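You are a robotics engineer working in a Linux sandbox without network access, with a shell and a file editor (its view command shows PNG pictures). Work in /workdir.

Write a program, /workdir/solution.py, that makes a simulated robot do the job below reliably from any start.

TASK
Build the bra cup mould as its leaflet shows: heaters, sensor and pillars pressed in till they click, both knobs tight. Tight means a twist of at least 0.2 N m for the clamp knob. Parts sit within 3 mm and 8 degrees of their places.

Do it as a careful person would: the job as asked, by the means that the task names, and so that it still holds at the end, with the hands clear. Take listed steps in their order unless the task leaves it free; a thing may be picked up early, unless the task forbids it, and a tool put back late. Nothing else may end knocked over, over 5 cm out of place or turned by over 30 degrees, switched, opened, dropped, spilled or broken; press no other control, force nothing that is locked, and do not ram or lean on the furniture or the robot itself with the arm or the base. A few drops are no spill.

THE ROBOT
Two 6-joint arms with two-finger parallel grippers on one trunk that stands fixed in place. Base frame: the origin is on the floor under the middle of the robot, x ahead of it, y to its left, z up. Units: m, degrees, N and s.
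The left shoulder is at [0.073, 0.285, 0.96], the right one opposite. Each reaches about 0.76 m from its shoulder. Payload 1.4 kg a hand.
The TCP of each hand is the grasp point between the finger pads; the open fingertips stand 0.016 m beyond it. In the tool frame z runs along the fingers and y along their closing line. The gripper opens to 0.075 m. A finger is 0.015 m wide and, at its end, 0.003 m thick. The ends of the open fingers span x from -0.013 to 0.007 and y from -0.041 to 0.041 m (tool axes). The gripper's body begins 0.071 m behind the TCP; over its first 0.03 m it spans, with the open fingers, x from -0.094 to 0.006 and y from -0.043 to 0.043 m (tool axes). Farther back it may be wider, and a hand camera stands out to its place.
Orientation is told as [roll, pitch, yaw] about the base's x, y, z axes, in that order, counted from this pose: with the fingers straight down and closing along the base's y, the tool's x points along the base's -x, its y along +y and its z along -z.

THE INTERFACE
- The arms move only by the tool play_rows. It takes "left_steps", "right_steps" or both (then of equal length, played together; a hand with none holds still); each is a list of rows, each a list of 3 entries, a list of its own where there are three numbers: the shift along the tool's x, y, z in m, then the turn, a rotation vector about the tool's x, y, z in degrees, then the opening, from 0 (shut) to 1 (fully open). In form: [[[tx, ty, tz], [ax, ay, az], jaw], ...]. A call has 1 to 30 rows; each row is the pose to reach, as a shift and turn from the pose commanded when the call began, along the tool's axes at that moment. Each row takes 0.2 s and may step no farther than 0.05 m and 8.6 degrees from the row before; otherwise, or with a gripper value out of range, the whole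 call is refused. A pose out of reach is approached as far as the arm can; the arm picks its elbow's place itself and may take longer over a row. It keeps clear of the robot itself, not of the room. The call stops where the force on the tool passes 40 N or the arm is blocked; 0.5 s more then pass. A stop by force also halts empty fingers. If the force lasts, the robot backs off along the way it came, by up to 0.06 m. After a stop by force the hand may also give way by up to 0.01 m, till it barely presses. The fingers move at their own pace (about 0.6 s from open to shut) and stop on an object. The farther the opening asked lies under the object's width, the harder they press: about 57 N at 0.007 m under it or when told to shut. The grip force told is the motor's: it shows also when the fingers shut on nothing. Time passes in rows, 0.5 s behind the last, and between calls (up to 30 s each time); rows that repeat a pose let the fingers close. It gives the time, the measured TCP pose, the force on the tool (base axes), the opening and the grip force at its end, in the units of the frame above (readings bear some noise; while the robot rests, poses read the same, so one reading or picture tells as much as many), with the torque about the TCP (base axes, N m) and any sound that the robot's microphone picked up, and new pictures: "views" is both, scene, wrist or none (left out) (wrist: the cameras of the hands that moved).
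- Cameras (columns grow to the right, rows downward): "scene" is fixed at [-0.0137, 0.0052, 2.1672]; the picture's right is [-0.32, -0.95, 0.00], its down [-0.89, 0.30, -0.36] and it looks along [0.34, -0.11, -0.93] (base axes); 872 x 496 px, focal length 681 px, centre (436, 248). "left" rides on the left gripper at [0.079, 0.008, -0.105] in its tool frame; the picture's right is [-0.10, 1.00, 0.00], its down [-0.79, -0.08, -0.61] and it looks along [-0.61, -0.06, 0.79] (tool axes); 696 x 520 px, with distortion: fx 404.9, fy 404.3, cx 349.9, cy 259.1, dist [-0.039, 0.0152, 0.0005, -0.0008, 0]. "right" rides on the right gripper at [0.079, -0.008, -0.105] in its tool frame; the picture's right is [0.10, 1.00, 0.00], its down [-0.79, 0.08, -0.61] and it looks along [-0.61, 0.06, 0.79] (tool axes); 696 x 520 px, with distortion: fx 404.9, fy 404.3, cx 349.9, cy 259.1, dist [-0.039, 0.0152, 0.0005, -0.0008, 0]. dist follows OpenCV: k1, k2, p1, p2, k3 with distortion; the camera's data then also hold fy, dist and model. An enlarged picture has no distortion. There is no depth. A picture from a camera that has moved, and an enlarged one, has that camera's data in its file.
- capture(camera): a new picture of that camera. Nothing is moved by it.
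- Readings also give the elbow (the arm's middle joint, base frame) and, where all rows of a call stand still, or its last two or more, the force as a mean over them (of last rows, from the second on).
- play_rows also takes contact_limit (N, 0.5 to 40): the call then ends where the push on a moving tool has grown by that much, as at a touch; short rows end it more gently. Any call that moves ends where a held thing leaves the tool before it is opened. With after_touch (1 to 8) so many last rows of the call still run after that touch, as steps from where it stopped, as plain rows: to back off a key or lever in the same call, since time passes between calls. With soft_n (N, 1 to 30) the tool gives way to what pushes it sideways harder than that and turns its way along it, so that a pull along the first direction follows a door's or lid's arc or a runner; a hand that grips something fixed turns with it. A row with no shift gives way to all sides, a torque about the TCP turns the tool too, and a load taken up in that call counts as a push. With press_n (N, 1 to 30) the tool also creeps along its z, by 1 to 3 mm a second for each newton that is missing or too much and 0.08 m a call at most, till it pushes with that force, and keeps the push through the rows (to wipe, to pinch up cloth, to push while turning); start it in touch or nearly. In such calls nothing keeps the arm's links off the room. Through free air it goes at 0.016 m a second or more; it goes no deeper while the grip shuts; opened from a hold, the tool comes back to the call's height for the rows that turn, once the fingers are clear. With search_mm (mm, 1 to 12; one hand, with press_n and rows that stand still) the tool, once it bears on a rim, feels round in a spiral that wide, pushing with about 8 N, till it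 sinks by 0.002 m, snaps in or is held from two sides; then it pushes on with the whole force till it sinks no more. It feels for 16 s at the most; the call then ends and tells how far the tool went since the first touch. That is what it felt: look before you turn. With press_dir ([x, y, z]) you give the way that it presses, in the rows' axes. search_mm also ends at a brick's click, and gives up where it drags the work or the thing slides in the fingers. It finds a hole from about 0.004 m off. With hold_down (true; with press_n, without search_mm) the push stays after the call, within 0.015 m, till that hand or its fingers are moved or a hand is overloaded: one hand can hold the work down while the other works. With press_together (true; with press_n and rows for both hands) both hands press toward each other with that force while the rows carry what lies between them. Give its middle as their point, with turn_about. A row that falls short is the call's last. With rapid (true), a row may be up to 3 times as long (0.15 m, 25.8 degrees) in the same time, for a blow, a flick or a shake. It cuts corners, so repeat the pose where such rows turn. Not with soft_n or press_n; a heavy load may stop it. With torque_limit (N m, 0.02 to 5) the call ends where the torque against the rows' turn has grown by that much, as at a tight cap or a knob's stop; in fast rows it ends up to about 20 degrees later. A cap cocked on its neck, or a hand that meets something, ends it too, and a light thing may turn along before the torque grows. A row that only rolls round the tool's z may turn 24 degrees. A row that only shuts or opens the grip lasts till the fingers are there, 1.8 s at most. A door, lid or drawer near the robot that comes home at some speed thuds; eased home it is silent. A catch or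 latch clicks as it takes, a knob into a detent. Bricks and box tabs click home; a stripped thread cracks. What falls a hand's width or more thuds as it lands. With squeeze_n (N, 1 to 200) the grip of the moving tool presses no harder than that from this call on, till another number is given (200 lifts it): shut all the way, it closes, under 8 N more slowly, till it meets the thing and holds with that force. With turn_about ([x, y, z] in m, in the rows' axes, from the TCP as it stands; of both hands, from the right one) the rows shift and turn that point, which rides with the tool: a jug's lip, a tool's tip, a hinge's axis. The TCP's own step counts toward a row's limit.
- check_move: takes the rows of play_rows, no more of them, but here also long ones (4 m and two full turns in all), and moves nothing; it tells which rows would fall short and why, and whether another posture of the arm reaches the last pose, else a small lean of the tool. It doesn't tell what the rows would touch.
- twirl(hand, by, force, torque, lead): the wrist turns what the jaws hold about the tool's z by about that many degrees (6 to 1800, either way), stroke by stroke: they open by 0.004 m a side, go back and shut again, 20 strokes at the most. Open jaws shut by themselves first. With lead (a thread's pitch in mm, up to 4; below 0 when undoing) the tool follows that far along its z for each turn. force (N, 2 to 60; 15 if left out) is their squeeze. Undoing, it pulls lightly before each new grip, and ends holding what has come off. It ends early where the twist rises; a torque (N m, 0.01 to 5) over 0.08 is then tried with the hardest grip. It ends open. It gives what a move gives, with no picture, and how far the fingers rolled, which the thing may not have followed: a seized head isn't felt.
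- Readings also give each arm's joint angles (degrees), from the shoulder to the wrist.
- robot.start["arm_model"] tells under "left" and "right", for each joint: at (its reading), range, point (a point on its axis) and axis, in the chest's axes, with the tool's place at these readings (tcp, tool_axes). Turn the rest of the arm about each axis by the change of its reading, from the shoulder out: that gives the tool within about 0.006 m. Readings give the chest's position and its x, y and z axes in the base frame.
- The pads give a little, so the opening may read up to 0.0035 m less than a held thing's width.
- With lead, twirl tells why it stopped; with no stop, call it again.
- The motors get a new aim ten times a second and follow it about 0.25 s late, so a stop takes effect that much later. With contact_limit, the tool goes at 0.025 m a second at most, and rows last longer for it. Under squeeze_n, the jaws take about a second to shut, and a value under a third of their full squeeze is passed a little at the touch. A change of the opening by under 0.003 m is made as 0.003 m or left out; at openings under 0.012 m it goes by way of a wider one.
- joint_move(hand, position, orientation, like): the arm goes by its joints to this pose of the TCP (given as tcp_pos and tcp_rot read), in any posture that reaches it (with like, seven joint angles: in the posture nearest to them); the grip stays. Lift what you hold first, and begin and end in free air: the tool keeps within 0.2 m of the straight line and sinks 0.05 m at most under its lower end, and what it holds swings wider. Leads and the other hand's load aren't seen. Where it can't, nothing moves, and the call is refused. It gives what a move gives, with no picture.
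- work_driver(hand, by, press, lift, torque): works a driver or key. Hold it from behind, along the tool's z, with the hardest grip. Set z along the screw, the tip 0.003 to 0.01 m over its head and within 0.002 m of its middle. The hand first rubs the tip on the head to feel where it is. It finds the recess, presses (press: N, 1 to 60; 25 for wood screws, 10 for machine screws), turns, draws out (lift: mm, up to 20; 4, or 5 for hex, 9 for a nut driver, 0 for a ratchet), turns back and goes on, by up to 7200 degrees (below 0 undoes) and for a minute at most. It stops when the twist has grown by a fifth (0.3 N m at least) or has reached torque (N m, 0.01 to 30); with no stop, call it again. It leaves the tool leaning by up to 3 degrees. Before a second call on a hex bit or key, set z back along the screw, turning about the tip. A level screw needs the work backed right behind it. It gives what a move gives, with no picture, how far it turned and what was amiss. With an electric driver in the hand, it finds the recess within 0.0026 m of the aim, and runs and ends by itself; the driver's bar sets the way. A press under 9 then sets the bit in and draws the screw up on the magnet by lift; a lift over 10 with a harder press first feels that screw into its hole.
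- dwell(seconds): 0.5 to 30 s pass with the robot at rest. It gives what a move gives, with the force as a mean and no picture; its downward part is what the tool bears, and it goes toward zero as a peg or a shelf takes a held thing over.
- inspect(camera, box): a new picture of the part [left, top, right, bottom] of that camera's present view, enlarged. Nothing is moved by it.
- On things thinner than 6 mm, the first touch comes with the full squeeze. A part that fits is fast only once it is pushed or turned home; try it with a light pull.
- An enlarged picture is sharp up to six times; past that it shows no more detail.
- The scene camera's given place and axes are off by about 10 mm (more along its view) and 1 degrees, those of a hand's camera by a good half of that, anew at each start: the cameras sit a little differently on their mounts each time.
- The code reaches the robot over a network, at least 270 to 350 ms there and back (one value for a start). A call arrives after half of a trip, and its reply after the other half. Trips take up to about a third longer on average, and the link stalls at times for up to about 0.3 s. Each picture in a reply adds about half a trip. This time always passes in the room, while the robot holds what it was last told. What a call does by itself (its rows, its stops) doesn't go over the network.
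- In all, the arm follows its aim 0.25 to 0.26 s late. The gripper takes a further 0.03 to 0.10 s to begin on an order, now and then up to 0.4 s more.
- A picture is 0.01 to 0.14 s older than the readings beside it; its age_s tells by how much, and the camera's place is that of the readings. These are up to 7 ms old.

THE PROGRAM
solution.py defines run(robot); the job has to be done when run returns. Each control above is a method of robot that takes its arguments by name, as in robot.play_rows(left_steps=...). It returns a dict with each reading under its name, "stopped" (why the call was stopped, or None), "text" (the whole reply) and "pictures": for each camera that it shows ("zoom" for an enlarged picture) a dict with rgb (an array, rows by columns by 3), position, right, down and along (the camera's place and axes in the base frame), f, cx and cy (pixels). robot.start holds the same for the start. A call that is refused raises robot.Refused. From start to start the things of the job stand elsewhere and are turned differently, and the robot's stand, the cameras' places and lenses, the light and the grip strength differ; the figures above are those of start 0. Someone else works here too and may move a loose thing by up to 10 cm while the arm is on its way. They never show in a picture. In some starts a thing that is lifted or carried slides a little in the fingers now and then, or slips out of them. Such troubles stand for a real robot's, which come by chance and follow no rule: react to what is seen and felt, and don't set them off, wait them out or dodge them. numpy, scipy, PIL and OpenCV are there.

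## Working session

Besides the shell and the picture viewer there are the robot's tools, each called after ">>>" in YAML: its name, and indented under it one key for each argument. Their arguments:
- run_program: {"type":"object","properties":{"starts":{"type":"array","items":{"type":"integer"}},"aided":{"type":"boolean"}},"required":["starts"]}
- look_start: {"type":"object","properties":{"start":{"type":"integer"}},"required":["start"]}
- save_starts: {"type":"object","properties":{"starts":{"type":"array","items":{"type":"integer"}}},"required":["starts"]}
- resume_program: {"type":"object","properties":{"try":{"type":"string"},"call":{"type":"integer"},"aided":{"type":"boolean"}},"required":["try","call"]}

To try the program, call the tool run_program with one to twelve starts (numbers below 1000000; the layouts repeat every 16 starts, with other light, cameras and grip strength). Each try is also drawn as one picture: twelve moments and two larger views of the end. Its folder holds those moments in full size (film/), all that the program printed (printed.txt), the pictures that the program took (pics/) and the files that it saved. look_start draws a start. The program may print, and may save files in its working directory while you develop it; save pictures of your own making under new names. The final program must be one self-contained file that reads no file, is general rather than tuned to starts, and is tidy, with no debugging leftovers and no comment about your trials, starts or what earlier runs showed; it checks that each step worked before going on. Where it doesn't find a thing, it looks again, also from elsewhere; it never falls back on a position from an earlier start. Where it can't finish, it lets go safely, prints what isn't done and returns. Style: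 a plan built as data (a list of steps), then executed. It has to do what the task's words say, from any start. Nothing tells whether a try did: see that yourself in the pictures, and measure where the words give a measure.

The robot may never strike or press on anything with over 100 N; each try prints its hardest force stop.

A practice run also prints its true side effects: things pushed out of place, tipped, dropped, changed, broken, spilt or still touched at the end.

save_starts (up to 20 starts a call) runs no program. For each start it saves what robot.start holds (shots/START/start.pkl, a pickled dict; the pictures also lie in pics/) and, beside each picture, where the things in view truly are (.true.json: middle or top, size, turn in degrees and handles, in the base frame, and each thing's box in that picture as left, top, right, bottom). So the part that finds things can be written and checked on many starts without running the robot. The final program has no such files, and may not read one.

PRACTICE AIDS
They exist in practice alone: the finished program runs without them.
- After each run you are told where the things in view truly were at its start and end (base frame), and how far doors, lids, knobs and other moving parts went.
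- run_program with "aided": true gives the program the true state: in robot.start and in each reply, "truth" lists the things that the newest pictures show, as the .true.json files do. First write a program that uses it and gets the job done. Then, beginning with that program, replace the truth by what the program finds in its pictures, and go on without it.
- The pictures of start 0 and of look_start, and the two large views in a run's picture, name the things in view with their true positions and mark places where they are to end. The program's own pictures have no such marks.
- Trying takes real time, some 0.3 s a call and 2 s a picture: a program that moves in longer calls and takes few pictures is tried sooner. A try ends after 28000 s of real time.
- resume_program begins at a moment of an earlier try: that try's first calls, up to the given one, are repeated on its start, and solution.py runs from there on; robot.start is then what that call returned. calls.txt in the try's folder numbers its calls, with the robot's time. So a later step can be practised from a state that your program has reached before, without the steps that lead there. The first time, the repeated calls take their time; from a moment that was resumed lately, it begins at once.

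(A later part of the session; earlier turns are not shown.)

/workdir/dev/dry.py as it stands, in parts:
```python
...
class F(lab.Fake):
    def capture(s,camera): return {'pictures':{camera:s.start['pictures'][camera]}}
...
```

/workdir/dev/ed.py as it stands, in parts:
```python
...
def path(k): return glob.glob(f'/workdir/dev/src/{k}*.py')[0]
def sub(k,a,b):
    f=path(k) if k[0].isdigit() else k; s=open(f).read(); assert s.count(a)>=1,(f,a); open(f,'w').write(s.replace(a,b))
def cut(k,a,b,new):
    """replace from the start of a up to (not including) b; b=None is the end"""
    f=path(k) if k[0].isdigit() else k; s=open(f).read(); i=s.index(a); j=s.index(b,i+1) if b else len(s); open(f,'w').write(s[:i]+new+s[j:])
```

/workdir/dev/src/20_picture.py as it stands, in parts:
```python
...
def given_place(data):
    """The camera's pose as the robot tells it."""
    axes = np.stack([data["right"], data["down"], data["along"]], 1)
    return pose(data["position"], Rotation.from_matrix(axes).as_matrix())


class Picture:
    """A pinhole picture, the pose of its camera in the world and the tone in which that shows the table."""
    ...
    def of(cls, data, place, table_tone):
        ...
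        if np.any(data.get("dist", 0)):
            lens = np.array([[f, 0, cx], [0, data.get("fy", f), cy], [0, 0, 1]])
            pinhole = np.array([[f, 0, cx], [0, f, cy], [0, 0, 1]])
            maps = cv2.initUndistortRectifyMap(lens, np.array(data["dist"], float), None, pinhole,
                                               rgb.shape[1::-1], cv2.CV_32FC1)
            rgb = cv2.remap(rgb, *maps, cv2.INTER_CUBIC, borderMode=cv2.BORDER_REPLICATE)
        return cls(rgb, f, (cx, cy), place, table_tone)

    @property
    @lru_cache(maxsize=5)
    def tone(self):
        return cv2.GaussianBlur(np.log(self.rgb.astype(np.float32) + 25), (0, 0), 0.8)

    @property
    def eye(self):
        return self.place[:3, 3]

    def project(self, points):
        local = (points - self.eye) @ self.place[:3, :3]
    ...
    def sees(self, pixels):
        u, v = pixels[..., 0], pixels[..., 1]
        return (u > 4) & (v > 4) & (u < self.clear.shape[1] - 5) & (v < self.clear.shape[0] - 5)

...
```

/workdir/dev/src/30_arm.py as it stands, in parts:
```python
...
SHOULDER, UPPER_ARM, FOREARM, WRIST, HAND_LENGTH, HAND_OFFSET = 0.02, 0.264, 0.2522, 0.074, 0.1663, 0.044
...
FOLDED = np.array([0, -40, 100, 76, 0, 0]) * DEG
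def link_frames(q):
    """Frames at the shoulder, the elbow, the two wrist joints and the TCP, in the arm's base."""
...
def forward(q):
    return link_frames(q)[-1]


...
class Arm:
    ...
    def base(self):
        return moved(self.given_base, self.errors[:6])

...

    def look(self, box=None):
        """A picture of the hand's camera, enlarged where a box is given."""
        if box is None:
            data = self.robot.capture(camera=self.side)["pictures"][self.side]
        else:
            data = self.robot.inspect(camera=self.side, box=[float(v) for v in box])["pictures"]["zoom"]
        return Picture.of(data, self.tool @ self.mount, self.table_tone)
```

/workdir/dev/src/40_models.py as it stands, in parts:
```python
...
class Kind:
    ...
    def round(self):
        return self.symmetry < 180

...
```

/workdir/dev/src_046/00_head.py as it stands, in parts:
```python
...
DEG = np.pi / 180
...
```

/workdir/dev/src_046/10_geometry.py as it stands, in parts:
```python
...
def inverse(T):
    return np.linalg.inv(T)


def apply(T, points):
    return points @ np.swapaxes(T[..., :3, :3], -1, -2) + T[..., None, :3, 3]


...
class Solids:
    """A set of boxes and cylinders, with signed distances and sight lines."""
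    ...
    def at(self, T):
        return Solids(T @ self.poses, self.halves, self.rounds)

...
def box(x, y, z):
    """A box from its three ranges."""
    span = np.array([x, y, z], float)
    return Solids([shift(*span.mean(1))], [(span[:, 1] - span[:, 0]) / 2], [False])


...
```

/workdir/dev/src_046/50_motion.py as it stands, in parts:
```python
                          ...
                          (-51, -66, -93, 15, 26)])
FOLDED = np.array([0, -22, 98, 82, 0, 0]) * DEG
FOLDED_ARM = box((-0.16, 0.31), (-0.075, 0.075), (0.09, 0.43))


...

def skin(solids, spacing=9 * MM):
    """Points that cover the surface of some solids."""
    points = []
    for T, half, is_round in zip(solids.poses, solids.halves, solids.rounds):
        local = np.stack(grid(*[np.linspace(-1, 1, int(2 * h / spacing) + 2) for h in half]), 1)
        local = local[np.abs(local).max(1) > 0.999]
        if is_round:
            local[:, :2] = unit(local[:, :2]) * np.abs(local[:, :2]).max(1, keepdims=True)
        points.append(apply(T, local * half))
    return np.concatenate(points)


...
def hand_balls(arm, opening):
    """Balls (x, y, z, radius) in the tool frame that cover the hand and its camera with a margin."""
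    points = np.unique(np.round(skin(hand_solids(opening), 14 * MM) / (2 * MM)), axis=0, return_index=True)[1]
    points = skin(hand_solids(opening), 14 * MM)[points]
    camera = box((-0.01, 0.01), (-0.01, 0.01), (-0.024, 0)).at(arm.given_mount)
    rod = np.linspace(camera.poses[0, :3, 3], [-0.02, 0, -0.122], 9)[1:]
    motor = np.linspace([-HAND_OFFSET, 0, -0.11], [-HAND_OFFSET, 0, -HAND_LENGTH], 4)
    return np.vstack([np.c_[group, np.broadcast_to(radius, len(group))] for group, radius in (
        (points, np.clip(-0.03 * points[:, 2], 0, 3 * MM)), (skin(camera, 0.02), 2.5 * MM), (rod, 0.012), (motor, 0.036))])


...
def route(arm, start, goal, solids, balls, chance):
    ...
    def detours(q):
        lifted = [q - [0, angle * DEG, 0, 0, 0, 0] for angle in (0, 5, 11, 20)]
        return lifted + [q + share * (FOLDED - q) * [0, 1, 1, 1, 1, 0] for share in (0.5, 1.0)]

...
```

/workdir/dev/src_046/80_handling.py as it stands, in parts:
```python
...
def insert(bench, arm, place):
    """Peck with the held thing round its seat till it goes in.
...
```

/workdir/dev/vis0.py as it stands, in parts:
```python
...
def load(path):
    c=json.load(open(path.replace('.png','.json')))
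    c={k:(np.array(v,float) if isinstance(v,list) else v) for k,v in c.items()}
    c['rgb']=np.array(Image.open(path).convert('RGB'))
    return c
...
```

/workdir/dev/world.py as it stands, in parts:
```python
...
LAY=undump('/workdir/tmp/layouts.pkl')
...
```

```bash
cd /workdir; ls dev; cat dev/devtail.py; cat dev/exp20.py; cat dev/build.py; cat dev/x.sh; cat dev/ed.py
```

```text
__pycache__
build.py
calib.py
core.py
crop.py
data.py
det1.py
det2.py
det3.py
det3.sh
devtail.py
dims.py
dry.py
ed.py
exp1.py
exp10.py
exp11.py
exp12.py
exp13.py
exp14.py
exp15.py
exp16.py
exp17.py
exp18.py
exp19.py
exp2.py
exp20.py
exp3.py
exp4.py
exp5.py
exp6.py
exp7.py
exp8.py
exp9.py
exp_survey.py
explib.py
feas.py
gone.py
held.py
hostfail.py
hov.py
kin.py
lab.py
layouts.py
lg.sh
mont.py
off.py
ov.py
pic.py
pk.py
sim.py
src
src_046
sum.py
top.py
tr.py
v.py
vis0.py
vs.py
world.py
x.sh
# ---- development aids (never in the final program)
import pickle, os, time, sys, traceback
np.set_printoptions(precision=2, suppress=True, linewidth=200)
def watchdog(seconds):
    import threading, signal
    def bark():
        time.sleep(seconds); print('WATCHDOG', flush=True); os.kill(os.getpid(), signal.SIGINT); time.sleep(10); os._exit(3)
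    threading.Thread(target=bark, daemon=True).start()
class Tap:
    """counts and logs calls"""
    def __init__(s, robot, n=0):
        s.robot, s.n, s.start, s.Refused = robot, n, robot.start, robot.Refused
        s.truth = robot.start.get('truth'); s.f = open('log.txt', 'a'); s.t0=time.time()
    def __getattr__(s, name):
        def call(**k):
            r = getattr(s.robot, name)(**k); s.n += 1
            if r.get('truth'): s.truth = r['truth']
            h = k.get('hand') or ('left' if 'left_steps' in k else 'right')
            if 'time' in r:
                extra = ' | '.join(l for l in r['text'].split('\n') if not l.startswith(('left_', 'right_', 'chest', 'time', 'stops so far', 'truth')) and 'joints allow a turn' not in l)[:400]
                s.f.write(f"   #{s.n} t{r['time']} {name} {h[0]} n{len(k.get(h+'_steps',[]))} p{r[h+'_tcp_pos']} F{r[h+'_wrist_force']} w{r[h+'_width']} g{r[h+'_grasp_force']} {extra}\n")
            else: s.f.write(f"   #{s.n} {name} {k}\n")
            s.f.flush()
            return r
        return call
def log(*a):
    with open('log.txt', 'a') as f: print(*a, file=f)
def mm(twist): return (np.asarray(twist) / np.repeat([MM, DEG], 3)).round(1)
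class _P(pickle.Pickler):
    def persistent_id(s, o):
        if isinstance(o, Tap): return 'robot'
        if isinstance(o, type) and globals().get(o.__name__) is o and o.__module__==__name__: return 'g:' + o.__name__
        if type(o).__name__ == 'Kind': return 'g:' + next(k for k, v in globals().items() if v is o)
def dump(obj, name):
    with open(name, 'wb') as f: _P(f).dump(obj)
def undump(name, robot=None):
    class U(pickle.Unpickler):
        def persistent_load(s, i): return robot if i == 'robot' else globals()[i[2:]]
    return U(open(name, 'rb')).load()
def checkpoint(bench, tap):
    dump(bench, f'cp{tap.n}.pkl'); log('CHECKPOINT', tap.n)
def keep(picture, name):
    dump((cv2.imencode('.jpg', picture.rgb, [1, 96])[1], picture.f, picture.centre, picture.place, picture.screen, picture.table_tone), name + '.pic')
def unkeep(name):
    j, f, c, place, screen, *tone = undump(name)
    return Picture(cv2.imdecode(j, 1), f, c, place, *tone).cover(screen)
def overlay(picture, items, name, scale=1, crop=None):
    im = cv2.resize(picture.rgb, None, fx=scale, fy=scale, interpolation=cv2.INTER_CUBIC); allp=[]
    for shape, T in items:
        px = shape.trace(picture, T)[1]; allp.append(px)
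        for u in px: cv2.circle(im, tuple(int(v) for v in ((u + 0.5) * scale - 0.5) * 8), 4, (0, 255, 0), -1, cv2.LINE_AA, 3)
    if crop:
        c=np.concatenate(allp); c=((c.min(0)+c.max(0))/2*scale).astype(int); a=np.maximum(c-crop,0); im=im[a[1]:a[1]+2*crop,a[0]:a[0]+2*crop]
    cv2.imwrite(name, im[..., ::-1])

cv2.setNumThreads(1)
def rss():
    import resource
    return resource.getrusage(resource.RUSAGE_SELF).ru_maxrss // 1024
def profiled(f):
    def g(robot):
        import cProfile, pstats
        p = cProfile.Profile(time.process_time)
        try: return p.runcall(f, robot)
        finally: pstats.Stats(p, stream=open('prof.txt', 'w')).sort_stats('cumtime').print_stats(45)
    return g

def upgrade(B):
    if hasattr(B, 'fixtures'):
        f = B.fixtures; B.leaflet = Solids(f.poses[3:], f.halves[3:], f.rounds[3:]); del B.fixtures
        B.front = (inverse(B.mould.pose) @ B.table)[0, 3] - LEAFLET_SETBACK; B.table = B.mould.pose; B.left_end = 0.5
        for thing in B.loose(FRAME) + B.loose(DIE): B.left_end = max(B.left_end, apply(inverse(B.table), skin(thing.solids))[:, 1].max())
    if not hasattr(B, 'rack_home'):
        B.rack_home = B.loose(RACK)[0].pose if B.loose(RACK) else None
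        for t in B.things:
            if t.kind.small and not t.host: t.pose = rested(t.kind, t.pose)
    return B

def note_trouble(B, step, e):
    tap = B.arms[0].robot
    log('TROUBLE', tap.n, step.name, ':', e, '@', '>'.join(f.name for f in traceback.extract_tb(e.__traceback__)[1:])); dump(B, f'end{tap.n}.pkl')
    B.troubles = getattr(B, 'troubles', 0) + 1
    if B.troubles > MAX_TROUBLES: print('TOO MANY'); raise SystemExit
MAX_TROUBLES = 24
def go(B, tap, first=0, last=99, tries=5):
    skip = None
    for step in PLAN[first:last]:
        if step.action is fit_part and (B.fitted(step.arguments[0]) >= step.arguments[1] or step.arguments[0] is skip): continue
        log('STEP', step.name, tap.n, 'cpu', round(time.process_time()), 'wall', round(time.time() - tap.t0))
        try: ok = attempt(B, replace(step, tries=min(step.tries, tries)))
        except Exception:
            log('CRASH', traceback.format_exc()); print('CRASH', traceback.format_exc()[-300:]); dump(B, f'end{tap.n}.pkl'); ok = False
        if not ok:
            print('FAILED', step.name); log('FAILED', step.name)
            if step.action is not fit_part and step.action is not fetch_strays: return False
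            skip = step.arguments[0] if step.arguments else None
            try: recover(B)
            except Exception: log('NO RECOVERY', traceback.format_exc()[-400:])
        checkpoint(B, tap)
    print('END', tap.n, 'cpu', round(time.process_time()), 'MB', rss()); return True
def run(robot):
    watchdog(5400)
    tap = Tap(robot)
    go(Bench(tap), tap)
import sys,glob
parts=[open(f).read().strip('\n') for f in sorted(glob.glob('/workdir/dev/src/*.py'))]
text='\n\n\n'.join(parts)+'\n'
open('/workdir/dev/core.py','w').write(text)
if len(sys.argv)>1: text+='\n\n'+open('/workdir/dev/devtail.py').read()+'\n\n'+open(sys.argv[1]).read()
open('/workdir/solution.py','w').write(text)
print(len(text.splitlines()),'lines')
#!/bin/bash
cd /workdir && cat dev/explib.py dev/exp$1.py > tmp/e.py && python3 dev/build.py tmp/e.py && python3 -m py_compile solution.py && echo built
import glob
def path(k): return glob.glob(f'/workdir/dev/src/{k}*.py')[0]
def sub(k,a,b):
    f=path(k) if k[0].isdigit() else k; s=open(f).read(); assert s.count(a)>=1,(f,a); open(f,'w').write(s.replace(a,b))
def cut(k,a,b,new):
    """replace from the start of a up to (not including) b; b=None is the end"""
    f=path(k) if k[0].isdigit() else k; s=open(f).read(); i=s.index(a); j=s.index(b,i+1) if b else len(s); open(f,'w').write(s[:i]+new+s[j:])
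```

```bash
cd /workdir; cat dev/sim.py dev/world.py dev/off.py; ls runs | tail -20; df -h /workdir | tail -1; free -m
```

```text
"""offline planning run: things are teleported, but routes and views are planned"""
import sys; sys.path[:0]=['/workdir/dev']
from world import *
import solution as S
OUT=[]
def goto(B,arm,qs,opening):
    for q in qs[:6]:
        if route(arm,arm.joints,q,B.obstacles(arm),laden_balls(arm,opening),B.chance) is not None:
            for _ in range(3): arm.motors=arm.motors+q-arm.joints; arm.command=arm.motors.copy()
            return
    raise Trouble('no free way')
def steer(B,arm,goals,opening): goto(B,arm,goals,opening); arm.opening=arm.width=opening
def to(arm,T): q=arm.reach(T); arm.motors=q.copy(); arm.command=q.copy()
ROUTES=True
def fake_carry(B,leg):
    t,arm=leg.thing,leg.arm; tool=t.pose@leg.spin@leg.grasp.pose
    if ROUTES:
        B.view(arm,t.middle,0.17+t.kind.size,like=arm.reach(tool@BACK)); B.travel(arm,[arm.reach(tool@BACK)],leg.grasp.opening)
        to(arm,raised(tool,sunk_depth(t)+HOVER)); arm.held,arm.grasp,arm.width=t,leg.grasp,leg.grasp.width; arm.opening=0.0
        try: B.travel(arm,[lookout(B,arm,leg.place)])
        finally: arm.held=None
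        to(arm,leg.place.tool(leg.grasp)@BACK); arm.width=arm.opening=leg.grasp.opening
    t.pose,t.host=leg.place.pose,leg.place.host
    if leg.last and t.host is B.mould: t.done=True
    w={None:'t',PLATE:'P' if t.done else 'p',RACK:'r',DIE_RACK:'d'}[t.host and t.host.kind]
    OUT.append(f"{t.kind.name[:2]}{arm.side[0] if leg.grasp.firm else arm.side[0].upper()}>{w}"+(f'({leg.cost:.0f})' if leg.cost>5.5 and leg.last or leg.cost>11 else ''))
    if t.kind is KNOB and t.done: OUT.append(f'[{len(plan_strokes(B,t)[2])}]')
    return leg.last
def fake_drag(B,leg,way):
    r=leg.thing.host; B.set_pose(r,dragged(r.pose,leg.thing.middle,way)); OUT.append(f'DRAG{(way[:2]/MM).round()}')
S.carry=fake_carry; S.drag=fake_drag; Bench.steer=steer; Bench.look=lambda *a:None; S.recover=lambda B:None
def note(B,step,e): OUT.append(f'!![{step.name}: {e}]'); dump(B,f'/workdir/tmp/fail{B.name}.pkl')
S.note_trouble=note; S.print=lambda *a:None
def random_layout(seed):
    g=np.random.default_rng(seed); L=LAY[seed%16]; things=[(k,T) for k,T in L['things'] if not k.small]; B=bench_of(seed,dict(L,things=things))
    for k in (HEATER,SENSOR,SPRING,KNOB):
        for _ in range(k.count):
            for _ in range(999):
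                o=LAY[g.integers(16)]; c=[T for kk,T in o['things'] if kk.small]; p=(L['plate']@inverse(o['plate'])@c[g.integers(len(c))])[:3,3]+g.normal(size=3)*.03
                t=Thing(k,shift(*p[:2],TABLE)@rot('z',g.uniform(0,7))@rest_pose(*k.rests[0]))
                if B.on_table(p[None],.02)[0] and min(np.linalg.norm(t.middle[:2]-a.base[:2,3]) for a in B.arms)<.705 and (B.solids()+box((0,.3),(-.21,.21),(0,.1)).at(L['leaflet'])).distance(skin(t.solids)).min()>.008: break
            B.things.append(t); things.append((k,t.pose))
    return dict(L,things=things)
def play(s):
    OUT.clear(); B=bench_of(s,random_layout(s) if s>=16 else None); B.name=s; t0=time.time(); ok=True
    for step in PLAN[2:]:
        if not S.attempt(B,replace(step,tries=2)): ok=False; break
    o=' '.join(OUT)
    import re
    print(s,'ok' if ok else 'FAIL',len([x for x in OUT if '>' in x]),'legs',f'{time.time()-t0:.0f}s',re.sub(r'\b(pi|di|sp)[rl]>P ','',o+' '),flush=True)
if __name__=='__main__':
    if 'v' in sys.argv: S.log=print
    if 'q' in sys.argv: ROUTES=False
    for s in sys.argv[1:]:
        if s.isdigit(): play(int(s))
"""offline benches from true layouts"""
import sys; sys.path[:0]=['/workdir/dev']
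from off import *
import copy
LAY=undump('/workdir/tmp/layouts.pkl')
def bench_of(s,lay=None):
    L=lay or LAY[s%16]; B=load('021_start6',117)
    for a in B.arms:
        a.errors=a.errors*0; a.motors=FOLDED.copy(); a.command=FOLDED.copy(); a.width=a.opening=FULL_OPENING
    B.mould=Thing(PLATE,flat(L['plate'],PLATE_TOP),done=True); B.things=[B.mould]; B.table=B.mould.pose
    B.leaflet=LEAFLET.solids.at(L['leaflet']); B.front=(inverse(flat(B.table,TABLE))@L['leaflet'])[0,3]-LEAFLET_SETBACK
    for k,T in L['things']:
        t=Thing(k,T,2.0); B.things.append(t)
        if k is RACK: B.things+=[Thing(PILLAR,p.pose,2.0,t) for p in B.seats(t,PILLAR)]
    B.left_end=.5; B.rack_home=B.loose(RACK)[0].pose
    for t in B.loose(FRAME)+B.loose(DIE): B.left_end=max(B.left_end,apply(inverse(B.table),skin(t.solids))[:,1].max())
    spots=np.stack(grid(np.arange(0.1,1.1,0.015),np.arange(-1.0,0.7,0.015),[TABLE]),1)
    B.spots=spots[B.on_table(spots,-0.03)&(B.leaflet.distance(spots)>0.005)]
    B.bare=np.where(B.on_table(B.spots)&(B.solids().distance(B.spots+.012*Z)>.004),1.,-1.)
    B.chance=np.random.default_rng(s)
    return B
if __name__=='__main__':
    from top import top
    sheet([(s,top(bench_of(int(s)),k=330)[:,30:-20]) for s in sys.argv[1:]],4)
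import sys,glob; sys.path[:0]=['/workdir','/workdir/dev']
import solution; from pic import *
solution.log=lambda *a:None
def load(run,n=None):
    fs=sorted(glob.glob(f'/workdir/runs/{run}/cp*.pkl'),key=lambda f:int(f.split('/cp')[-1][:-4]))
    return upgrade(undump(f'/workdir/runs/{run}/'+(f'cp{n}.pkl' if isinstance(n,int) else n) if n else fs[-1]))
def sides(run): return {int(l.split()[0][1:]):l.split("'")[3] for l in open(f'/workdir/runs/{run}/log.txt') if ' capture ' in l}
def P(run,n): return unkeep(f'/workdir/runs/{run}/p{n}.pic')
def marked(p,items,others=None):
    im=p.rgb.copy()
    for shape,T in items:
        pts,px,n,sg=shape.trace(p,T,others)
        if len(px)<2: continue
        gap,st=p.edges(px,n,sg,2.0)
        for v,g,s in zip(px,gap,st): cv2.circle(im,tuple(int(x) for x in v*8),9,(0,255,0) if abs(g)<1 and s>0.6*EDGE else (255,0,255),-1,cv2.LINE_AA,3)
    return im
033_start6
034_start6
035_start6
036_start6
037_start6
038_start6
039_start6
040_start6
041_start6
042_start6
043_start6
044_start6
045_start6
046_start0
046_start1
046_start13
046_start2
046_start4
046_start5
046_start6
/dev/vda        252G  7.7G   74G  10% /
               total        used        free      shared  buff/cache   available
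Mem:            3984         302        3740          13         132        3682
Swap:              0           0           0
```

```bash
cd /workdir; ls runs/*/pics/*zoom*.json | head -5; f=$(ls runs/*/pics/*zoom*.json | tail -1); echo $f; cat $f; echo; d=$(dirname $f); ls $d | tail -8; cat dev/explib.py | head -60; grep -h -o "stopped[^|]*" runs/046_*/log.txt | cut -c1-110 | sort | uniq -c | sort -rn | head -20
```

```text
__pycache__
dev
pics
runs
shots
solution.py
start0
tmp
def resume(robot, n, run):
    tap = Tap(robot, n); B = upgrade(undump(f'/workdir/runs/{run}/cp{n}.pkl', tap)); return tap, B, B.arms[0], B.arms[1]
      4 stopped: out of reach @ recover>free_hands>withdraw>relax>send
      3 stopped: stopped in row 5 (right hand): the held thing left the tool; the commanded pose is now the measured o
      3 stopped: stopped in row 16 (right hand): the held thing left the tool; the commanded pose is now the measured 
      3 stopped in row 5 (right hand): the held thing left the tool; the commanded pose is now the measured one
      3 stopped in row 16 (right hand): the held thing left the tool; the commanded pose is now the measured one
      2 stopped: {self.reply['stopped'] or 'out of reach'}")
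      2 stopped: stopped in row 4 (right hand): the arm was blocked; the commanded pose is now the measured one @ fit_
      2 stopped: out of reach
      2 stopped in row 9 (left hand): the arm was blocked (hand on something outside); the commanded pose is now the m
      2 stopped in row 8 (right hand): the force on the tool passed its limit at 40 N (the readings are from after the
      2 stopped in row 6 (right hand): the force on the tool passed its limit at 40 N (the readings are from after the
      2 stopped in row 4 (right hand): the arm was blocked; the commanded pose is now the measured one
      2 stopped in row 10 (right hand): the arm was blocked; the commanded pose is now the measured one
      1 stopped: stopped in row 7 (right hand): the held thing left the tool; the commanded pose is now the measured o
      1 stopped: stopped in row 4 (right hand): the held thing left the tool; the commanded pose is now the measured o
      1 stopped: stopped in row 4 (left hand): the held thing left the tool; the commanded pose is now the measured on
      1 stopped: stopped in row 3 (right hand): the arm was blocked; the commanded pose is now the measured one @ fit_
      1 stopped: stopped in row 3 (left hand): the arm was blocked; the commanded pose is now the measured one @ fit_p
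      1 stopped: stopped in row 17 (right hand): the held thing left the tool; the commanded pose is now the measured 
      1 stopped: stopped in row 14 (right hand): the held thing left the tool; the commanded pose is now the measured ls: cannot access 'runs/*/pics/*zoom*.json': No such file or directory
ls: cannot access 'runs/*/pics/*zoom*.json': No such file or directory
dirname: missing operand
Try 'dirname --help' for more information.
```

```bash
cd /workdir; ls -t tmp/*.py | head -12; cat dev/sum.py; cat dev/tr.py; cat dev/lg.sh; grep -h TROUBLE runs/046_*/log.txt | sed 's/TROUBLE [0-9]* //; s/[0-9] of [0-9]//' | cut -c1-150 | sort | uniq -c | sort -rn | head -40
```

```text
tmp/e1.py
tmp/t5.py
tmp/t4.py
tmp/t3.py
tmp/t2.py
tmp/t1.py
tmp/e.py
tmp/e3.py
tmp/e2.py
tmp/d5.py
tmp/col3.py
tmp/col2.py
"""one line per carry: dev/sum.py RUN [from] [to]"""
import sys,re
L=open(f'/workdir/runs/{sys.argv[1]}/log.txt').read().split('\n'); a,b=(int(v) for v in (sys.argv[2:4] or (0,99999)))
out='';n=0;pk=[]
def nums(l): return [float(v) for v in re.findall(r'-?\d+\.?\d*',l)]
def flush():
    global out,pk
    if pk: out+=f' pecks {pk[-1][0]:.0f}'; pk=[]
for l in L:
    if l.startswith('   #'): n=int(l.split()[0][1:]); continue
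    if not a<=n<=b: continue
    w=l.split()
    if not w: continue
    if w[0]=='peck': pk.append(nums(l)); continue
    flush()
    if w[0]=='seize': out+=f'\n#{n} {w[1]} {w[2][0]} tilt{w[-1]}'
    elif w[0]=='held': v=nums(l); out+=f' H{v[0]}'+(f'({max(map(abs,v[2:5])):.0f}mm,{max(map(abs,v[5:8])):.0f}d)' if max(map(abs,v[2:8]))>2.5 else '')
    elif w[0]=='host' and out and 'put' not in out.split('\n')[-1]: v=nums(l); out+=f' h{v[0]}'+(f'({max(map(abs,v[2:5])):.0f}mm)' if max(map(abs,v[2:5]))>3 else '')
    elif w[0]=='press': out+=f' p{w[1]}'
    elif w[0]=='put': out+=f' put{w[3]} {" ".join(w[5:])}'
    elif w[0] in('pressed','sits','drag','stray','locate'): out+=' | '+re.sub(r'[][ ]+',' ',l)[:34]
    elif w[0]=='TROUBLE': out+=f' !!{n} '+l.split(' : ')[1].split('@')[0].replace('the commanded pose is now the measured one','')[-45:]
flush(); print(out)
"""dev/tr.py RUN k [before] [after]: the log round the k-th trouble (all troubles listed without k)"""
import sys,re
L=open(f'/workdir/runs/{sys.argv[1]}/log.txt').read().split('\n')
ix=[i for i,l in enumerate(L) if l.startswith('TROUBLE')]
def c(l):
    l=re.sub(r'np\.\w+|array|[][(),\']','',l); l=l.replace('; the commanded pose is now the measured one','').replace('play_rows ','').replace('{camera: ','').replace('}','')
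    return re.sub(r' +',' ',l).replace('. ',' ')[:int(sys.argv[5]) if len(sys.argv)>5 else 170]
if len(sys.argv)<3:
    for k,i in enumerate(ix): print(k,c(L[i])[8:60],'@',L[i].split('@')[-1][-50:])
else:
    i=ix[int(sys.argv[2])]; b=int(sys.argv[3]) if len(sys.argv)>3 else 12; a=int(sys.argv[4]) if len(sys.argv)>4 else 0
    last=''
    for l in L[i-b:i+a+1]:
        if l.startswith('plan') and last.startswith('plan'): continue
        print(c(l)); last=l
#!/bin/bash
# compact log: dev/lg.sh RUN
grep -v '^   #' /workdir/runs/$1/log.txt | sed 's/np.float64//g; s/np.int64//g; s/array//g; s/[][(),]//g; s/  */ /g; s/\. / /g; s/\.$//' | sed "s/'//g" | cut -c1-${2:-150}
     11 fit spring  : the spring is not where it was @ fit_part>move>carry>approach
      8 fit pillar  : the pillar is not where it was @ fit_part>move>carry>approach
      8 fit heater  : the heater is not where it was @ fit_part>move>carry>approach
      8 fit frame  : the plate is not where it was @ fit_part>move>carry>put>bring>take_aim
      7 fit pillar  : the plate is not where it was @ fit_part>move>carry>put>bring>take_aim
      6 fit spring  : the spring is not in its seat @ fit_part
      6 fit sensor  : the sensor is not where it was @ fit_part>move>carry>approach
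      5 fit heater  : no grasp takes a die to its place @ fit_part>move>make_room>move_aside>move>make_room
      5 fit frame  : the frame can not be brought to its place as it is held @ recover>free_hands>set_down>put>bring
      4 fit pillar  : no grasp takes a pillar to its place @ fit_part>move>make_room
      4 fit die  : the right arm was stopped: out of reach @ recover>free_hands>withdraw>relax>send
      4 fetch the parts that lie out of the way : no grasp takes a die to its place @ fetch_strays>move_aside>move>make_room>move_aside>move>make_room
      3 fit pillar  : the rack can not be shifted out of the way @ fit_part>move>make_room>shift_rack
      3 fit pillar  : the pillar does not find its seat @ fit_part>move>carry>put>insert
      3 fit knob  : the right arm was stopped: stopped in row 16 (right hand): the held thing left the tool; the commanded pose is now the measured one @ fit_
      3 fit heater  : the heater does not find its seat @ fit_part>move>carry>put>insert
      3 fit frame  : the frame is not where it was @ fit_part>move>carry>approach
      3 fit die  : the die can not be brought to its place as it is held @ fit_part>move>carry>put>bring
      2 fit spring  : the left arm refused a move: it found no way there; nothing moved @ fit_part>move>carry>approach>view>travel>steer>resync>call
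      2 fit pillar  : the right arm was stopped: stopped in row 4 (right hand): the arm was blocked; the commanded pose is now the measured one @ fit_part>mov
      2 fit knob  : the right arm was stopped: stopped in row 5 (right hand): the held thing left the tool; the commanded pose is now the measured one @ fit_p
      2 fit frame  : the left arm refused a move: it found no way there; nothing moved @ fit_part>move>carry>approach>view>travel>steer>resync>call
      2 fetch the parts that lie out of the way : the sensor is not where it was @ fetch_strays>move_aside>move>carry>approach
      1 fit spring  : the spring can not be brought to its place as it is held @ fit_part>move>carry>put>bring
      1 fit spring  : the right arm was stopped: stopped in row 5 (right hand): the held thing left the tool; the commanded pose is now the measured one @ fit
      1 fit pillar  : the right arm was stopped: stopped in row 7 (right hand): the held thing left the tool; the commanded pose is now the measured one @ fit
      1 fit pillar  : the right arm was stopped: stopped in row 3 (right hand): the arm was blocked; the commanded pose is now the measured one @ fit_part>mov
      1 fit pillar  : the plate is not where it was @ fit_part>move>carry>put>insert>take_aim
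      1 fit knob  : the right arm was stopped: stopped in row 4 (right hand): the held thing left the tool; the commanded pose is now the measured one @ fit_p
      1 fit knob  : the right arm was stopped: stopped in row 17 (right hand): the held thing left the tool; the commanded pose is now the measured one @ fit_
      1 fit knob  : the right arm was stopped: stopped in row 14 (right hand): the held thing left the tool; the commanded pose is now the measured one @ fit_
      1 fit knob  : the right arm was stopped: stopped in row 10 (right hand): the held thing left the tool; the commanded pose is now the measured one @ fit_
      1 fit knob  : the knob does not find its seat @ fit_part>move>carry>put>insert
      1 fit knob  : the frame can not be brought to its place as it is held @ recover>free_hands>set_down>put>bring
      1 fit heater  : the plate is not where it was @ fit_part>move>carry>put>bring>take_aim
      1 fit heater  : the left arm was stopped: stopped in row 3 (left hand): the arm was blocked; the commanded pose is now the measured one @ fit_part>move>
      1 fit heater  : the left arm was stopped: stopped in row 11 (left hand): the held thing left the tool; the commanded pose is now the measured one @ reco
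      1 fit heater  : the heater can not be brought to its place as it is held @ fit_part>move>carry>put>bring
      1 fit frame  : the left arm was stopped: stopped in row 4 (left hand): the held thing left the tool; the commanded pose is now the measured one @ fit_pa
      1 fit frame  : the left arm was stopped: out of reach @ fit_part>move>carry>put>bring>travel>steer>follow>send
```

```bash
cd /workdir; grep -l inspect dev/*.py; grep -h " inspect " runs/*/log.txt | head -3; ls runs/*/pics 2>/dev/null | grep -i zoom | head -3; for r in runs/046_*; do echo $r $(grep TROUBLE $r/log.txt | grep -c "left the tool") $(grep TROUBLE $r/log.txt | grep  "left the tool" | awk '{print $2 $4}'); done; grep -n "look(.*,.*\[" dev/exp*.py | head
```

```text
dev/core.py
dev/exp_survey.py
dev/lab.py
   #72 inspect {'camera': 'right', 'box': [258.3944651462692, 123.63092150731246, 441.2963836743146, 260.28178017769125]}
   #75 inspect {'camera': 'right', 'box': [280.49766959797455, 121.5384191435067, 404.2021262847039, 213.9612890818678]}
   #78 inspect {'camera': 'right', 'box': [292.67374318597996, 126.70308696716738, 415.51881048604815, 218.48388437526427]}
runs/046_start0 0
runs/046_start1 1 225heater
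runs/046_start13 5 552pillar 923knob 969knob 983knob 1007knob
runs/046_start2 1 943spring
runs/046_start4 0
runs/046_start5 0
runs/046_start6 6 650frame 892knob 905knob 918knob 930knob 948knob
dev/exp2.py:5:    return B.look(a, [u[0] - w, u[1] - h, u[0] + w, u[1] + h])
dev/exp4.py:14:    pic = B.look(R); pf = fit_outline([pic], PLATE, B.plate, freedom([2, 2, 1], [.3, .3, .5]), 3 * MM, PS.solids.at(R.tool @ H)); log('plate', mm(difference(pf.pose, B.plate)), pf.support)
dev/exp5.py:16:        pic = B.look(R); pf = fit_outline([pic], PLATE, B.plate, freedom([2, 2, 1], [.3, .3, .5]), 3 * MM, PS.solids.at(R.tool @ H)); log('plate', mm(difference(pf.pose, B.plate)), pf.support)
```

```bash
cd /workdir; grep -n -B14 "TROUBLE 892\|TROUBLE 905" runs/046_start6/log.txt | sed 's/; the commanded pose is now the measured one//' | cut -c1-210; grep -n -B10 "TROUBLE 923\|TROUBLE 969" runs/046_start13/log.txt | sed 's/; the commanded pose is now the measured one//' | cut -c1-210; cat dev/exp2.py | head -12; grep -l " inspect " runs/*/log.txt
```

```text
1253-   #882 t1951.5 play_rows r n1 p[0.5018, -0.0368, 0.8394] F[-0.1, 0.8, 1.5] w0.0259 g26.7 
1254-   #883 t1954.3 play_rows r n10 p[0.4991, -0.0331, 0.8395] F[0.9, 0.2, 3.7] w0.0259 g26.3 
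1255-   #884 t1957.5 play_rows r n12 p[0.4957, -0.029, 0.8377] F[-2.4, -3.9, 0.3] w0.0257 g29.3 
1256-   #885 t1958.7 play_rows r n2 p[0.4979, -0.0292, 0.8371] F[-2.6, -3.6, 0.1] w0.0251 g27.3 
1257-stroke 15 right 24 30 0.0251 0.41 
1258-   #886 t1960.1 play_rows r n1 p[0.4983, -0.0285, 0.8372] F[-1.4, -1.7, 0.0] w0.0443 g0.0 
1259-   #887 capture {'camera': 'right'}
1260-host plate 0.51 760 [ 0.   0.7  0.2  0.1 -0.1  0. ]
1261-knob 0.7 53.7
1262-   #888 t1963.9 play_rows r n11 p[0.4971, -0.0319, 0.8384] F[-0.3, 0.5, 0.3] w0.0443 g0.0 
1263-   #889 t1966.9 play_rows r n11 p[0.5006, -0.0353, 0.8411] F[0.6, -0.3, 0.7] w0.0443 g0.1 
1264-   #890 t1968.2 play_rows r n2 p[0.5011, -0.0358, 0.8406] F[-0.7, -0.2, -0.1] w0.0443 g0.1 
1265-   #891 t1970.2 play_rows r n1 p[0.5019, -0.0362, 0.8407] F[1.3, 0.4, 2.5] w0.0259 g26.2 
1266-   #892 t1973.4 play_rows r n10 p[0.5101, -0.0245, 0.8445] F[2.9, 0.4, 0.6] w0.0 g6.5 stopped in row 10 (right hand): the held thing left the tool
1267:TROUBLE 892 fit knob 1 of 2 : the right arm was stopped: stopped in row 10 (right hand): the held thing left the tool @ fit_part>tighten>push>follow>send
--
1271-   #896 t1978.8 play_rows l n1 p[0.2584, 0.3042, 1.0843] F[-0.3, 0.7, -0.4] w0.0751 g0.2 
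1272-   #897 capture {'camera': 'right'}
1273-host plate 0.57 616 [-0.8 -1.1  0.2  0.3  0.2  0. ]
1274-sits knob 0.86 140 [ 1.5  1.3 -1. ] 0.9
1275-   #898 t1980.7 joint_move r n0 p[0.4881, -0.048, 0.8875] F[-0.5, 0.0, 0.3] w0.0446 g0.0 
1276-   #899 t1983.5 play_rows r n10 p[0.4803, -0.0432, 0.8871] F[0.6, 0.2, -0.8] w0.0446 g0.0 
1277-   #900 capture {'camera': 'right'}
1278-host plate 0.6 789 [ 0.7 -0.9  0.3 -0.3  0.2  0.2]
1279-knob 0.71 53.3
1280-   #901 t1986.4 play_rows r n7 p[0.498, -0.0354, 0.8372] F[-3.6, -2.7, 0.3] w0.0446 g0.1 
1281-   #902 t1989.8 play_rows r n13 p[0.5002, -0.0397, 0.8374] F[-3.1, -1.6, -0.2] w0.0446 g0.1 
1282-   #903 t1991.8 play_rows r n1 p[0.5022, -0.0383, 0.8373] F[-1.1, -0.3, 0.2] w0.0259 g26.6 
1283-   #904 t1996.3 play_rows r n16 p[0.508, -0.0304, 0.8364] F[0.4, -0.7, 0.7] w0.0243 g30.5 
1284-   #905 t1998.5 play_rows r n8 p[0.5213, -0.0292, 0.8415] F[0.8, -0.4, 0.7] w0.0 g41.8 stopped in row 4 (right hand): the held thing left the tool
1285:TROUBLE 905 fit knob 1 of 2 : the right arm was stopped: stopped in row 4 (right hand): the held thing left the tool @ fit_part>tighten>push>follow>send
1347-   #917 t2013.4 play_rows r n5 p[0.5006, -0.0701, 0.8413] F[1.0, -1.3, 1.9] w0.0253 g28.9 
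1348-stroke 15 right 24 30 0.0253 0.14 
1349-   #918 t2014.7 play_rows r n1 p[0.5006, -0.0698, 0.8408] F[-0.7, 0.1, 0.1] w0.0442 g0.1 
1350-   #919 capture {'camera': 'right'}
1351-host plate 0.53 661 [-0.1 -0.4 -0.1  0.  -0.1  0.3]
1352-knob 0.79 52.4
1353-   #920 t2019.9 play_rows r n18 p[0.5048, -0.0756, 0.8443] F[-4.3, -1.3, 0.5] w0.0442 g0.1 
1354-   #921 t2022.1 play_rows r n6 p[0.5062, -0.0778, 0.8412] F[-3.3, -1.5, -0.8] w0.0442 g0.1 
1355-   #922 t2024.1 play_rows r n1 p[0.5039, -0.0782, 0.8415] F[1.6, 0.0, 1.5] w0.0253 g31.7 
1356-   #923 t2028.1 play_rows r n19 p[0.5162, -0.0694, 0.8489] F[2.1, 0.6, 1.6] w0.001 g0.3 stopped in row 16 (right hand): the held thing left the tool
1357:TROUBLE 923 fit knob 1 of 2 : the right arm was stopped: stopped in row 16 (right hand): the held thing left the tool @ fit_part>tighten>push>follow>send
--
1407-knob 0.77 52.3
1408-   #962 t2125.6 play_rows r n8 p[0.5011, -0.0709, 0.8395] F[1.3, 0.0, 0.4] w0.0438 g0.2 
1409-   #963 t2129.1 play_rows r n13 p[0.4988, -0.0701, 0.8345] F[4.2, 2.2, -0.4] w0.0438 g0.1 
1410-   #964 t2130.9 play_rows r n1 p[0.5013, -0.0694, 0.8347] F[1.9, 0.6, 0.2] w0.0253 g25.8 
1411-   #965 t2136.7 play_rows r n24 p[0.5028, -0.074, 0.8334] F[3.0, 1.3, 1.2] w0.0254 g27.7 
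1412-stroke 0 right 24 30 0.0254 0.12 
1413-   #966 t2137.9 play_rows r n1 p[0.5016, -0.075, 0.8323] F[2.1, 1.5, -0.5] w0.0445 g0.0 
1414-   #967 t2143.6 play_rows r n24 p[0.4987, -0.0706, 0.8345] F[0.1, -0.4, 0.1] w0.0445 g0.0 
1415-   #968 t2145.7 play_rows r n1 p[0.5017, -0.0685, 0.8356] F[5.5, 2.6, 0.6] w0.0251 g31.4 
1416-   #969 t2149.8 play_rows r n24 p[0.5206, -0.0689, 0.836] F[1.5, -0.1, 1.4] w0.0003 g0.1 stopped in row 16 (right hand): the held thing left the tool
1417:TROUBLE 969 fit knob 1 of 2 : the right arm was stopped: stopped in row 16 (right hand): the held thing left the tool @ fit_part>tighten>push>follow>send
def zoom_at(B, a, P, size):
    pic = Picture(np.zeros((520, 696, 3), np.uint8), 404.9, (349.4, 258.6), a.tool @ a.mount)
    u = pic.project(np.array(P)); h = np.clip(size / pic.pixel_size(np.array(P)) / 2, 44, 259); w = h * 696 / 520
    u = np.clip(u, [w, h], [696 - w, 520 - h])
    return B.look(a, [u[0] - w, u[1] - h, u[0] + w, u[1] + h])
def run(robot):
    watchdog(900)
    tap = Tap(robot, 70); B = undump('/workdir/runs/011_start13/cp70.pkl', tap); R, L = B.arms['right'], B.arms['left']
    o = np.array([0.02, 0, 0])
    B.fixtures = box((0.17, 0.5), (-0.25, 0.25), (-0.02, 0.22)).at(B.plate) + PLATE.solids.at(B.plate) + box((0.2, 0.7), (-0.7, 0.6), (TABLE, 0.81)) + box((0.52, 0.57), (-0.46, -0.26), (TABLE, 0.835))
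    jobs = [(R, 'heater', [0.343, -0.444, 0.748], .06), (R, 'knob', [0.306, -0.178, 0.747], .06), (R, 'spring', [0.378, -0.316, 0.763], .08), (R, 'pillar', [0.524, -0.332, 0.795], .11),
            (R, 'rack', [0.49, -0.38, 0.765], .3), (R, 'sensor', [0.676, -0.402, 0.746], .06), (R, 'stud', [0.373, -0.08, 0.8], .09),
runs/012_start13/log.txt
runs/014_start13/log.txt
runs/015_start13/log.txt
```

```bash
cd /workdir; cat > tmp/e2.py <<'EOF'
import sys; sys.path.insert(0,'dev')
from ed import *
sub('50','''FOLDED = np.array([0, -22, 98, 82, 0, 0]) * DEG
FOLDED_ARM = box((-0.16, 0.31), (-0.075, 0.075), (0.09, 0.43))
''','')
sub('50','''def skin(solids''','''def camera_solids(arm):
    return box((-0.01, 0.01), (-0.01, 0.01), (-0.024, 0)).at(arm.given_mount)


def arm_solids(arm, q, margin=0.0):
    """Boxes round an arm's links and its hand, but for the fingers, grown by a margin."""
    shoulder, elbow, pitch, yaw, tcp = (arm.base @ T for T in link_frames(q))
    thick = (-0.036, 0.036)
    solids = (box(thick, thick, (0, UPPER_ARM + 0.03)).at(shoulder) + box((-0.06, 0.036), thick, (-0.03, FOREARM + 0.03)).at(elbow)
              + box(thick, thick, (-0.03, WRIST + 0.03)).at(pitch) + box((-0.03, 0.03), (-0.03, 0.03), (-0.03, 0.07)).at(yaw)
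              + (camera_solids(arm) + box((-0.094, 0.018), (-0.05, 0.05), (-0.1, -0.066))
                 + box((-0.02, 0.08), (-0.012, 0.012), (-0.13, -0.112))).at(tcp))
    return Solids(solids.poses, solids.halves + margin, solids.rounds)


def skin(solids''')
sub('50','''    camera = box((-0.01, 0.01), (-0.01, 0.01), (-0.024, 0)).at(arm.given_mount)
''','''    camera = camera_solids(arm)
''')
sub('50','''share * (FOLDED - q)''','''share * (arm.rest - q)''')
open(path('50'),'a').write('''

def watching_posture(arm, point):
    """A folded posture in which the camera sees a point well above the fingers."""
    def misfit(q):
        x, y, z = apply(inverse(arm.base @ forward(q) @ arm.mount), point[None])[0]
        return np.r_[np.arctan2([x, y], z) / (2 * DEG) + [0, 8], (q - FOLDED) / ([10, 5, 5, 4, 15, 30] * np.array(DEG))]

    return least_squares(misfit, FOLDED, bounds=arm.limits + arm.errors[6:12] + [[4 * DEG], [-4 * DEG]]).x
''')
sub('20','''    @property
    @lru_cache(maxsize=5)
    def tone''','''    def at(self, place):
        """This picture as taken from another place."""
        return Picture(self.rgb, self.f, self.centre, place, self.table_tone)

    @property
    @lru_cache(maxsize=5)
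    def tone''')
cut('30','''    def look(self, box=None):''',None,'''    def look(self):
        return Picture.of(self.robot.capture(camera=self.side)["pictures"][self.side], self.tool @ self.mount, self.table_tone)

    def zoom(self, corners):
        """An enlarged picture of a part of what the camera sees."""
        data = self.robot.inspect(camera=self.side, box=[float(v) for v in corners])["pictures"]["zoom"]
        given = self.given_base @ forward(self.motors) @ self.given_mount
        return Picture.of(data, self.tool @ self.mount @ inverse(given) @ given_place(data), self.table_tone)
''')
EOF
python3 tmp/e2.py; dev/x.sh 20; cat > tmp/t1.py <<'EOF'
import sys; sys.path[:0]=['/workdir/dev']
from world import *
for s in range(16):
    B=load('046_start0'); L=LAY[s]
    out=f'{s} plate {(L["plate"][:2,3]).round(2)}'
    for a in B.arms:
        a.errors=a.errors*0
        p=L['plate'][:3,3]+.02*Z
        q=watching_posture(a,p); cam=a.base@forward(q)@a.mount
        x,y,z=apply(inverse(cam),p[None])[0]
        out+=f' | {(q/DEG).round()} px {350+405*x/z:.0f},{259+405*y/z:.0f} d{np.linalg.norm([x,y,z]):.2f} el{np.arcsin((cam[2,3]-p[2])/np.linalg.norm([x,y,z]))/DEG:.0f} tcp{(a.base@forward(q))[:3,3].round(2)}'
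    print(out.replace('  ',' ').replace('. ',' '))
EOF
python3 tmp/t1.py
```

```text
2591 lines
built
0 plate [ 0.49 -0.19] | [ 5 -36 107 80 -5 -13.] px 352,136 d0.54 el41 tcp[ 0.21 -0.28 1.08] | [-15 -37 104 79 21 35.] px 345,140 d0.71 el30 tcp[0.21 0.22 1.1 ]
1 plate [0.55 0.02] | [ 10 -37 105 79 -14 -22.] px 354,139 d0.66 el33 tcp[ 0.22 -0.25 1.1 ] | [ -9 -37 105 79 13 20.] px 347,139 d0.64 el34 tcp[0.22 0.25 1.1 ]
2 plate [ 0.59 -0.13] | [ 5 -37 105 79 -7 -13.] px 352,139 d0.63 el35 tcp[ 0.22 -0.27 1.1 ] | [-12 -38 103 78 18 26.] px 346,141 d0.74 el29 tcp[0.22 0.23 1.11]
3 plate [ 0.49 -0.08] | [ 9 -36 106 80 -10 -19.] px 353,137 d0.57 el38 tcp[ 0.21 -0.26 1.08] | [-13 -37 105 79 18 29.] px 345,139 d0.65 el33 tcp[0.21 0.23 1.1 ]
4 plate [ 0.58 -0.03] | [ 8 -37 104 79 -12 -18.] px 353,139 d0.66 el33 tcp[ 0.22 -0.26 1.1 ] | [-10 -37 104 78 14 22.] px 347,140 d0.69 el31 tcp[0.22 0.25 1.1 ]
5 plate [ 0.49 -0.18] | [ 5 -36 107 80 -5 -13.] px 352,137 d0.54 el40 tcp[ 0.22 -0.28 1.08] | [-15 -37 104 79 21 34.] px 345,140 d0.71 el30 tcp[0.21 0.22 1.1 ]
6 plate [ 0.44 -0.03] | [ 12 -36 107 80 -13 -24.] px 355,137 d0.56 el38 tcp[ 0.21 -0.25 1.08] | [-14 -36 107 80 16 30.] px 345,138 d0.59 el36 tcp[0.21 0.24 1.08]
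7 plate [ 0.44 -0.09] | [ 10 -35 108 81 -11 -21.] px 354,136 d0.53 el40 tcp[ 0.21 -0.26 1.07] | [-15 -36 106 80 18 33.] px 344,139 d0.62 el34 tcp[0.21 0.23 1.09]
8 plate [0.49 0.07] | [ 13 -37 105 79 -17 -29.] px 355,139 d0.64 el33 tcp[ 0.21 -0.24 1.09] | [ -9 -36 106 80 11 21.] px 346,138 d0.58 el37 tcp[0.21 0.26 1.08]
9 plate [ 0.59 -0.18] | [ 4 -37 105 79 -5 -10.] px 352,139 d0.62 el35 tcp[ 0.22 -0.28 1.09] | [-12 -38 103 78 20 28.] px 346,141 d0.77 el28 tcp[0.21 0.23 1.11]
10 plate [ 0.44 -0.09] | [ 10 -35 108 81 -11 -20.] px 354,136 d0.54 el40 tcp[ 0.21 -0.26 1.07] | [-15 -36 106 80 18 33.] px 344,139 d0.62 el34 tcp[0.21 0.23 1.09]
11 plate [0.49 0.02] | [ 12 -36 106 80 -15 -25.] px 354,138 d0.62 el35 tcp[ 0.21 -0.24 1.09] | [-11 -36 106 80 13 24.] px 346,138 d0.60 el36 tcp[0.21 0.25 1.09]
12 plate [ 0.49 -0.08] | [ 9 -36 106 80 -10 -19.] px 354,137 d0.57 el38 tcp[ 0.21 -0.26 1.08] | [-13 -37 105 79 18 29.] px 345,139 d0.65 el33 tcp[0.21 0.23 1.1 ]
13 plate [ 0.44 -0.08] | [ 10 -35 108 81 -11 -21.] px 354,136 d0.53 el40 tcp[ 0.21 -0.26 1.07] | [-15 -36 106 80 18 33.] px 344,139 d0.62 el34 tcp[0.21 0.23 1.09]
14 plate [ 0.59 -0.03] | [ 8 -37 104 79 -12 -18.] px 353,139 d0.66 el33 tcp[ 0.22 -0.26 1.1 ] | [-10 -37 104 78 14 21.] px 347,140 d0.69 el31 tcp[0.22 0.25 1.1 ]
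15 plate [0.44 0.02] | [ 14 -36 107 80 -16 -28.] px 355,138 d0.58 el37 tcp[ 0.21 -0.24 1.08] | [-13 -36 107 80 14 26.] px 345,137 d0.56 el38 tcp[0.21 0.24 1.08]
```

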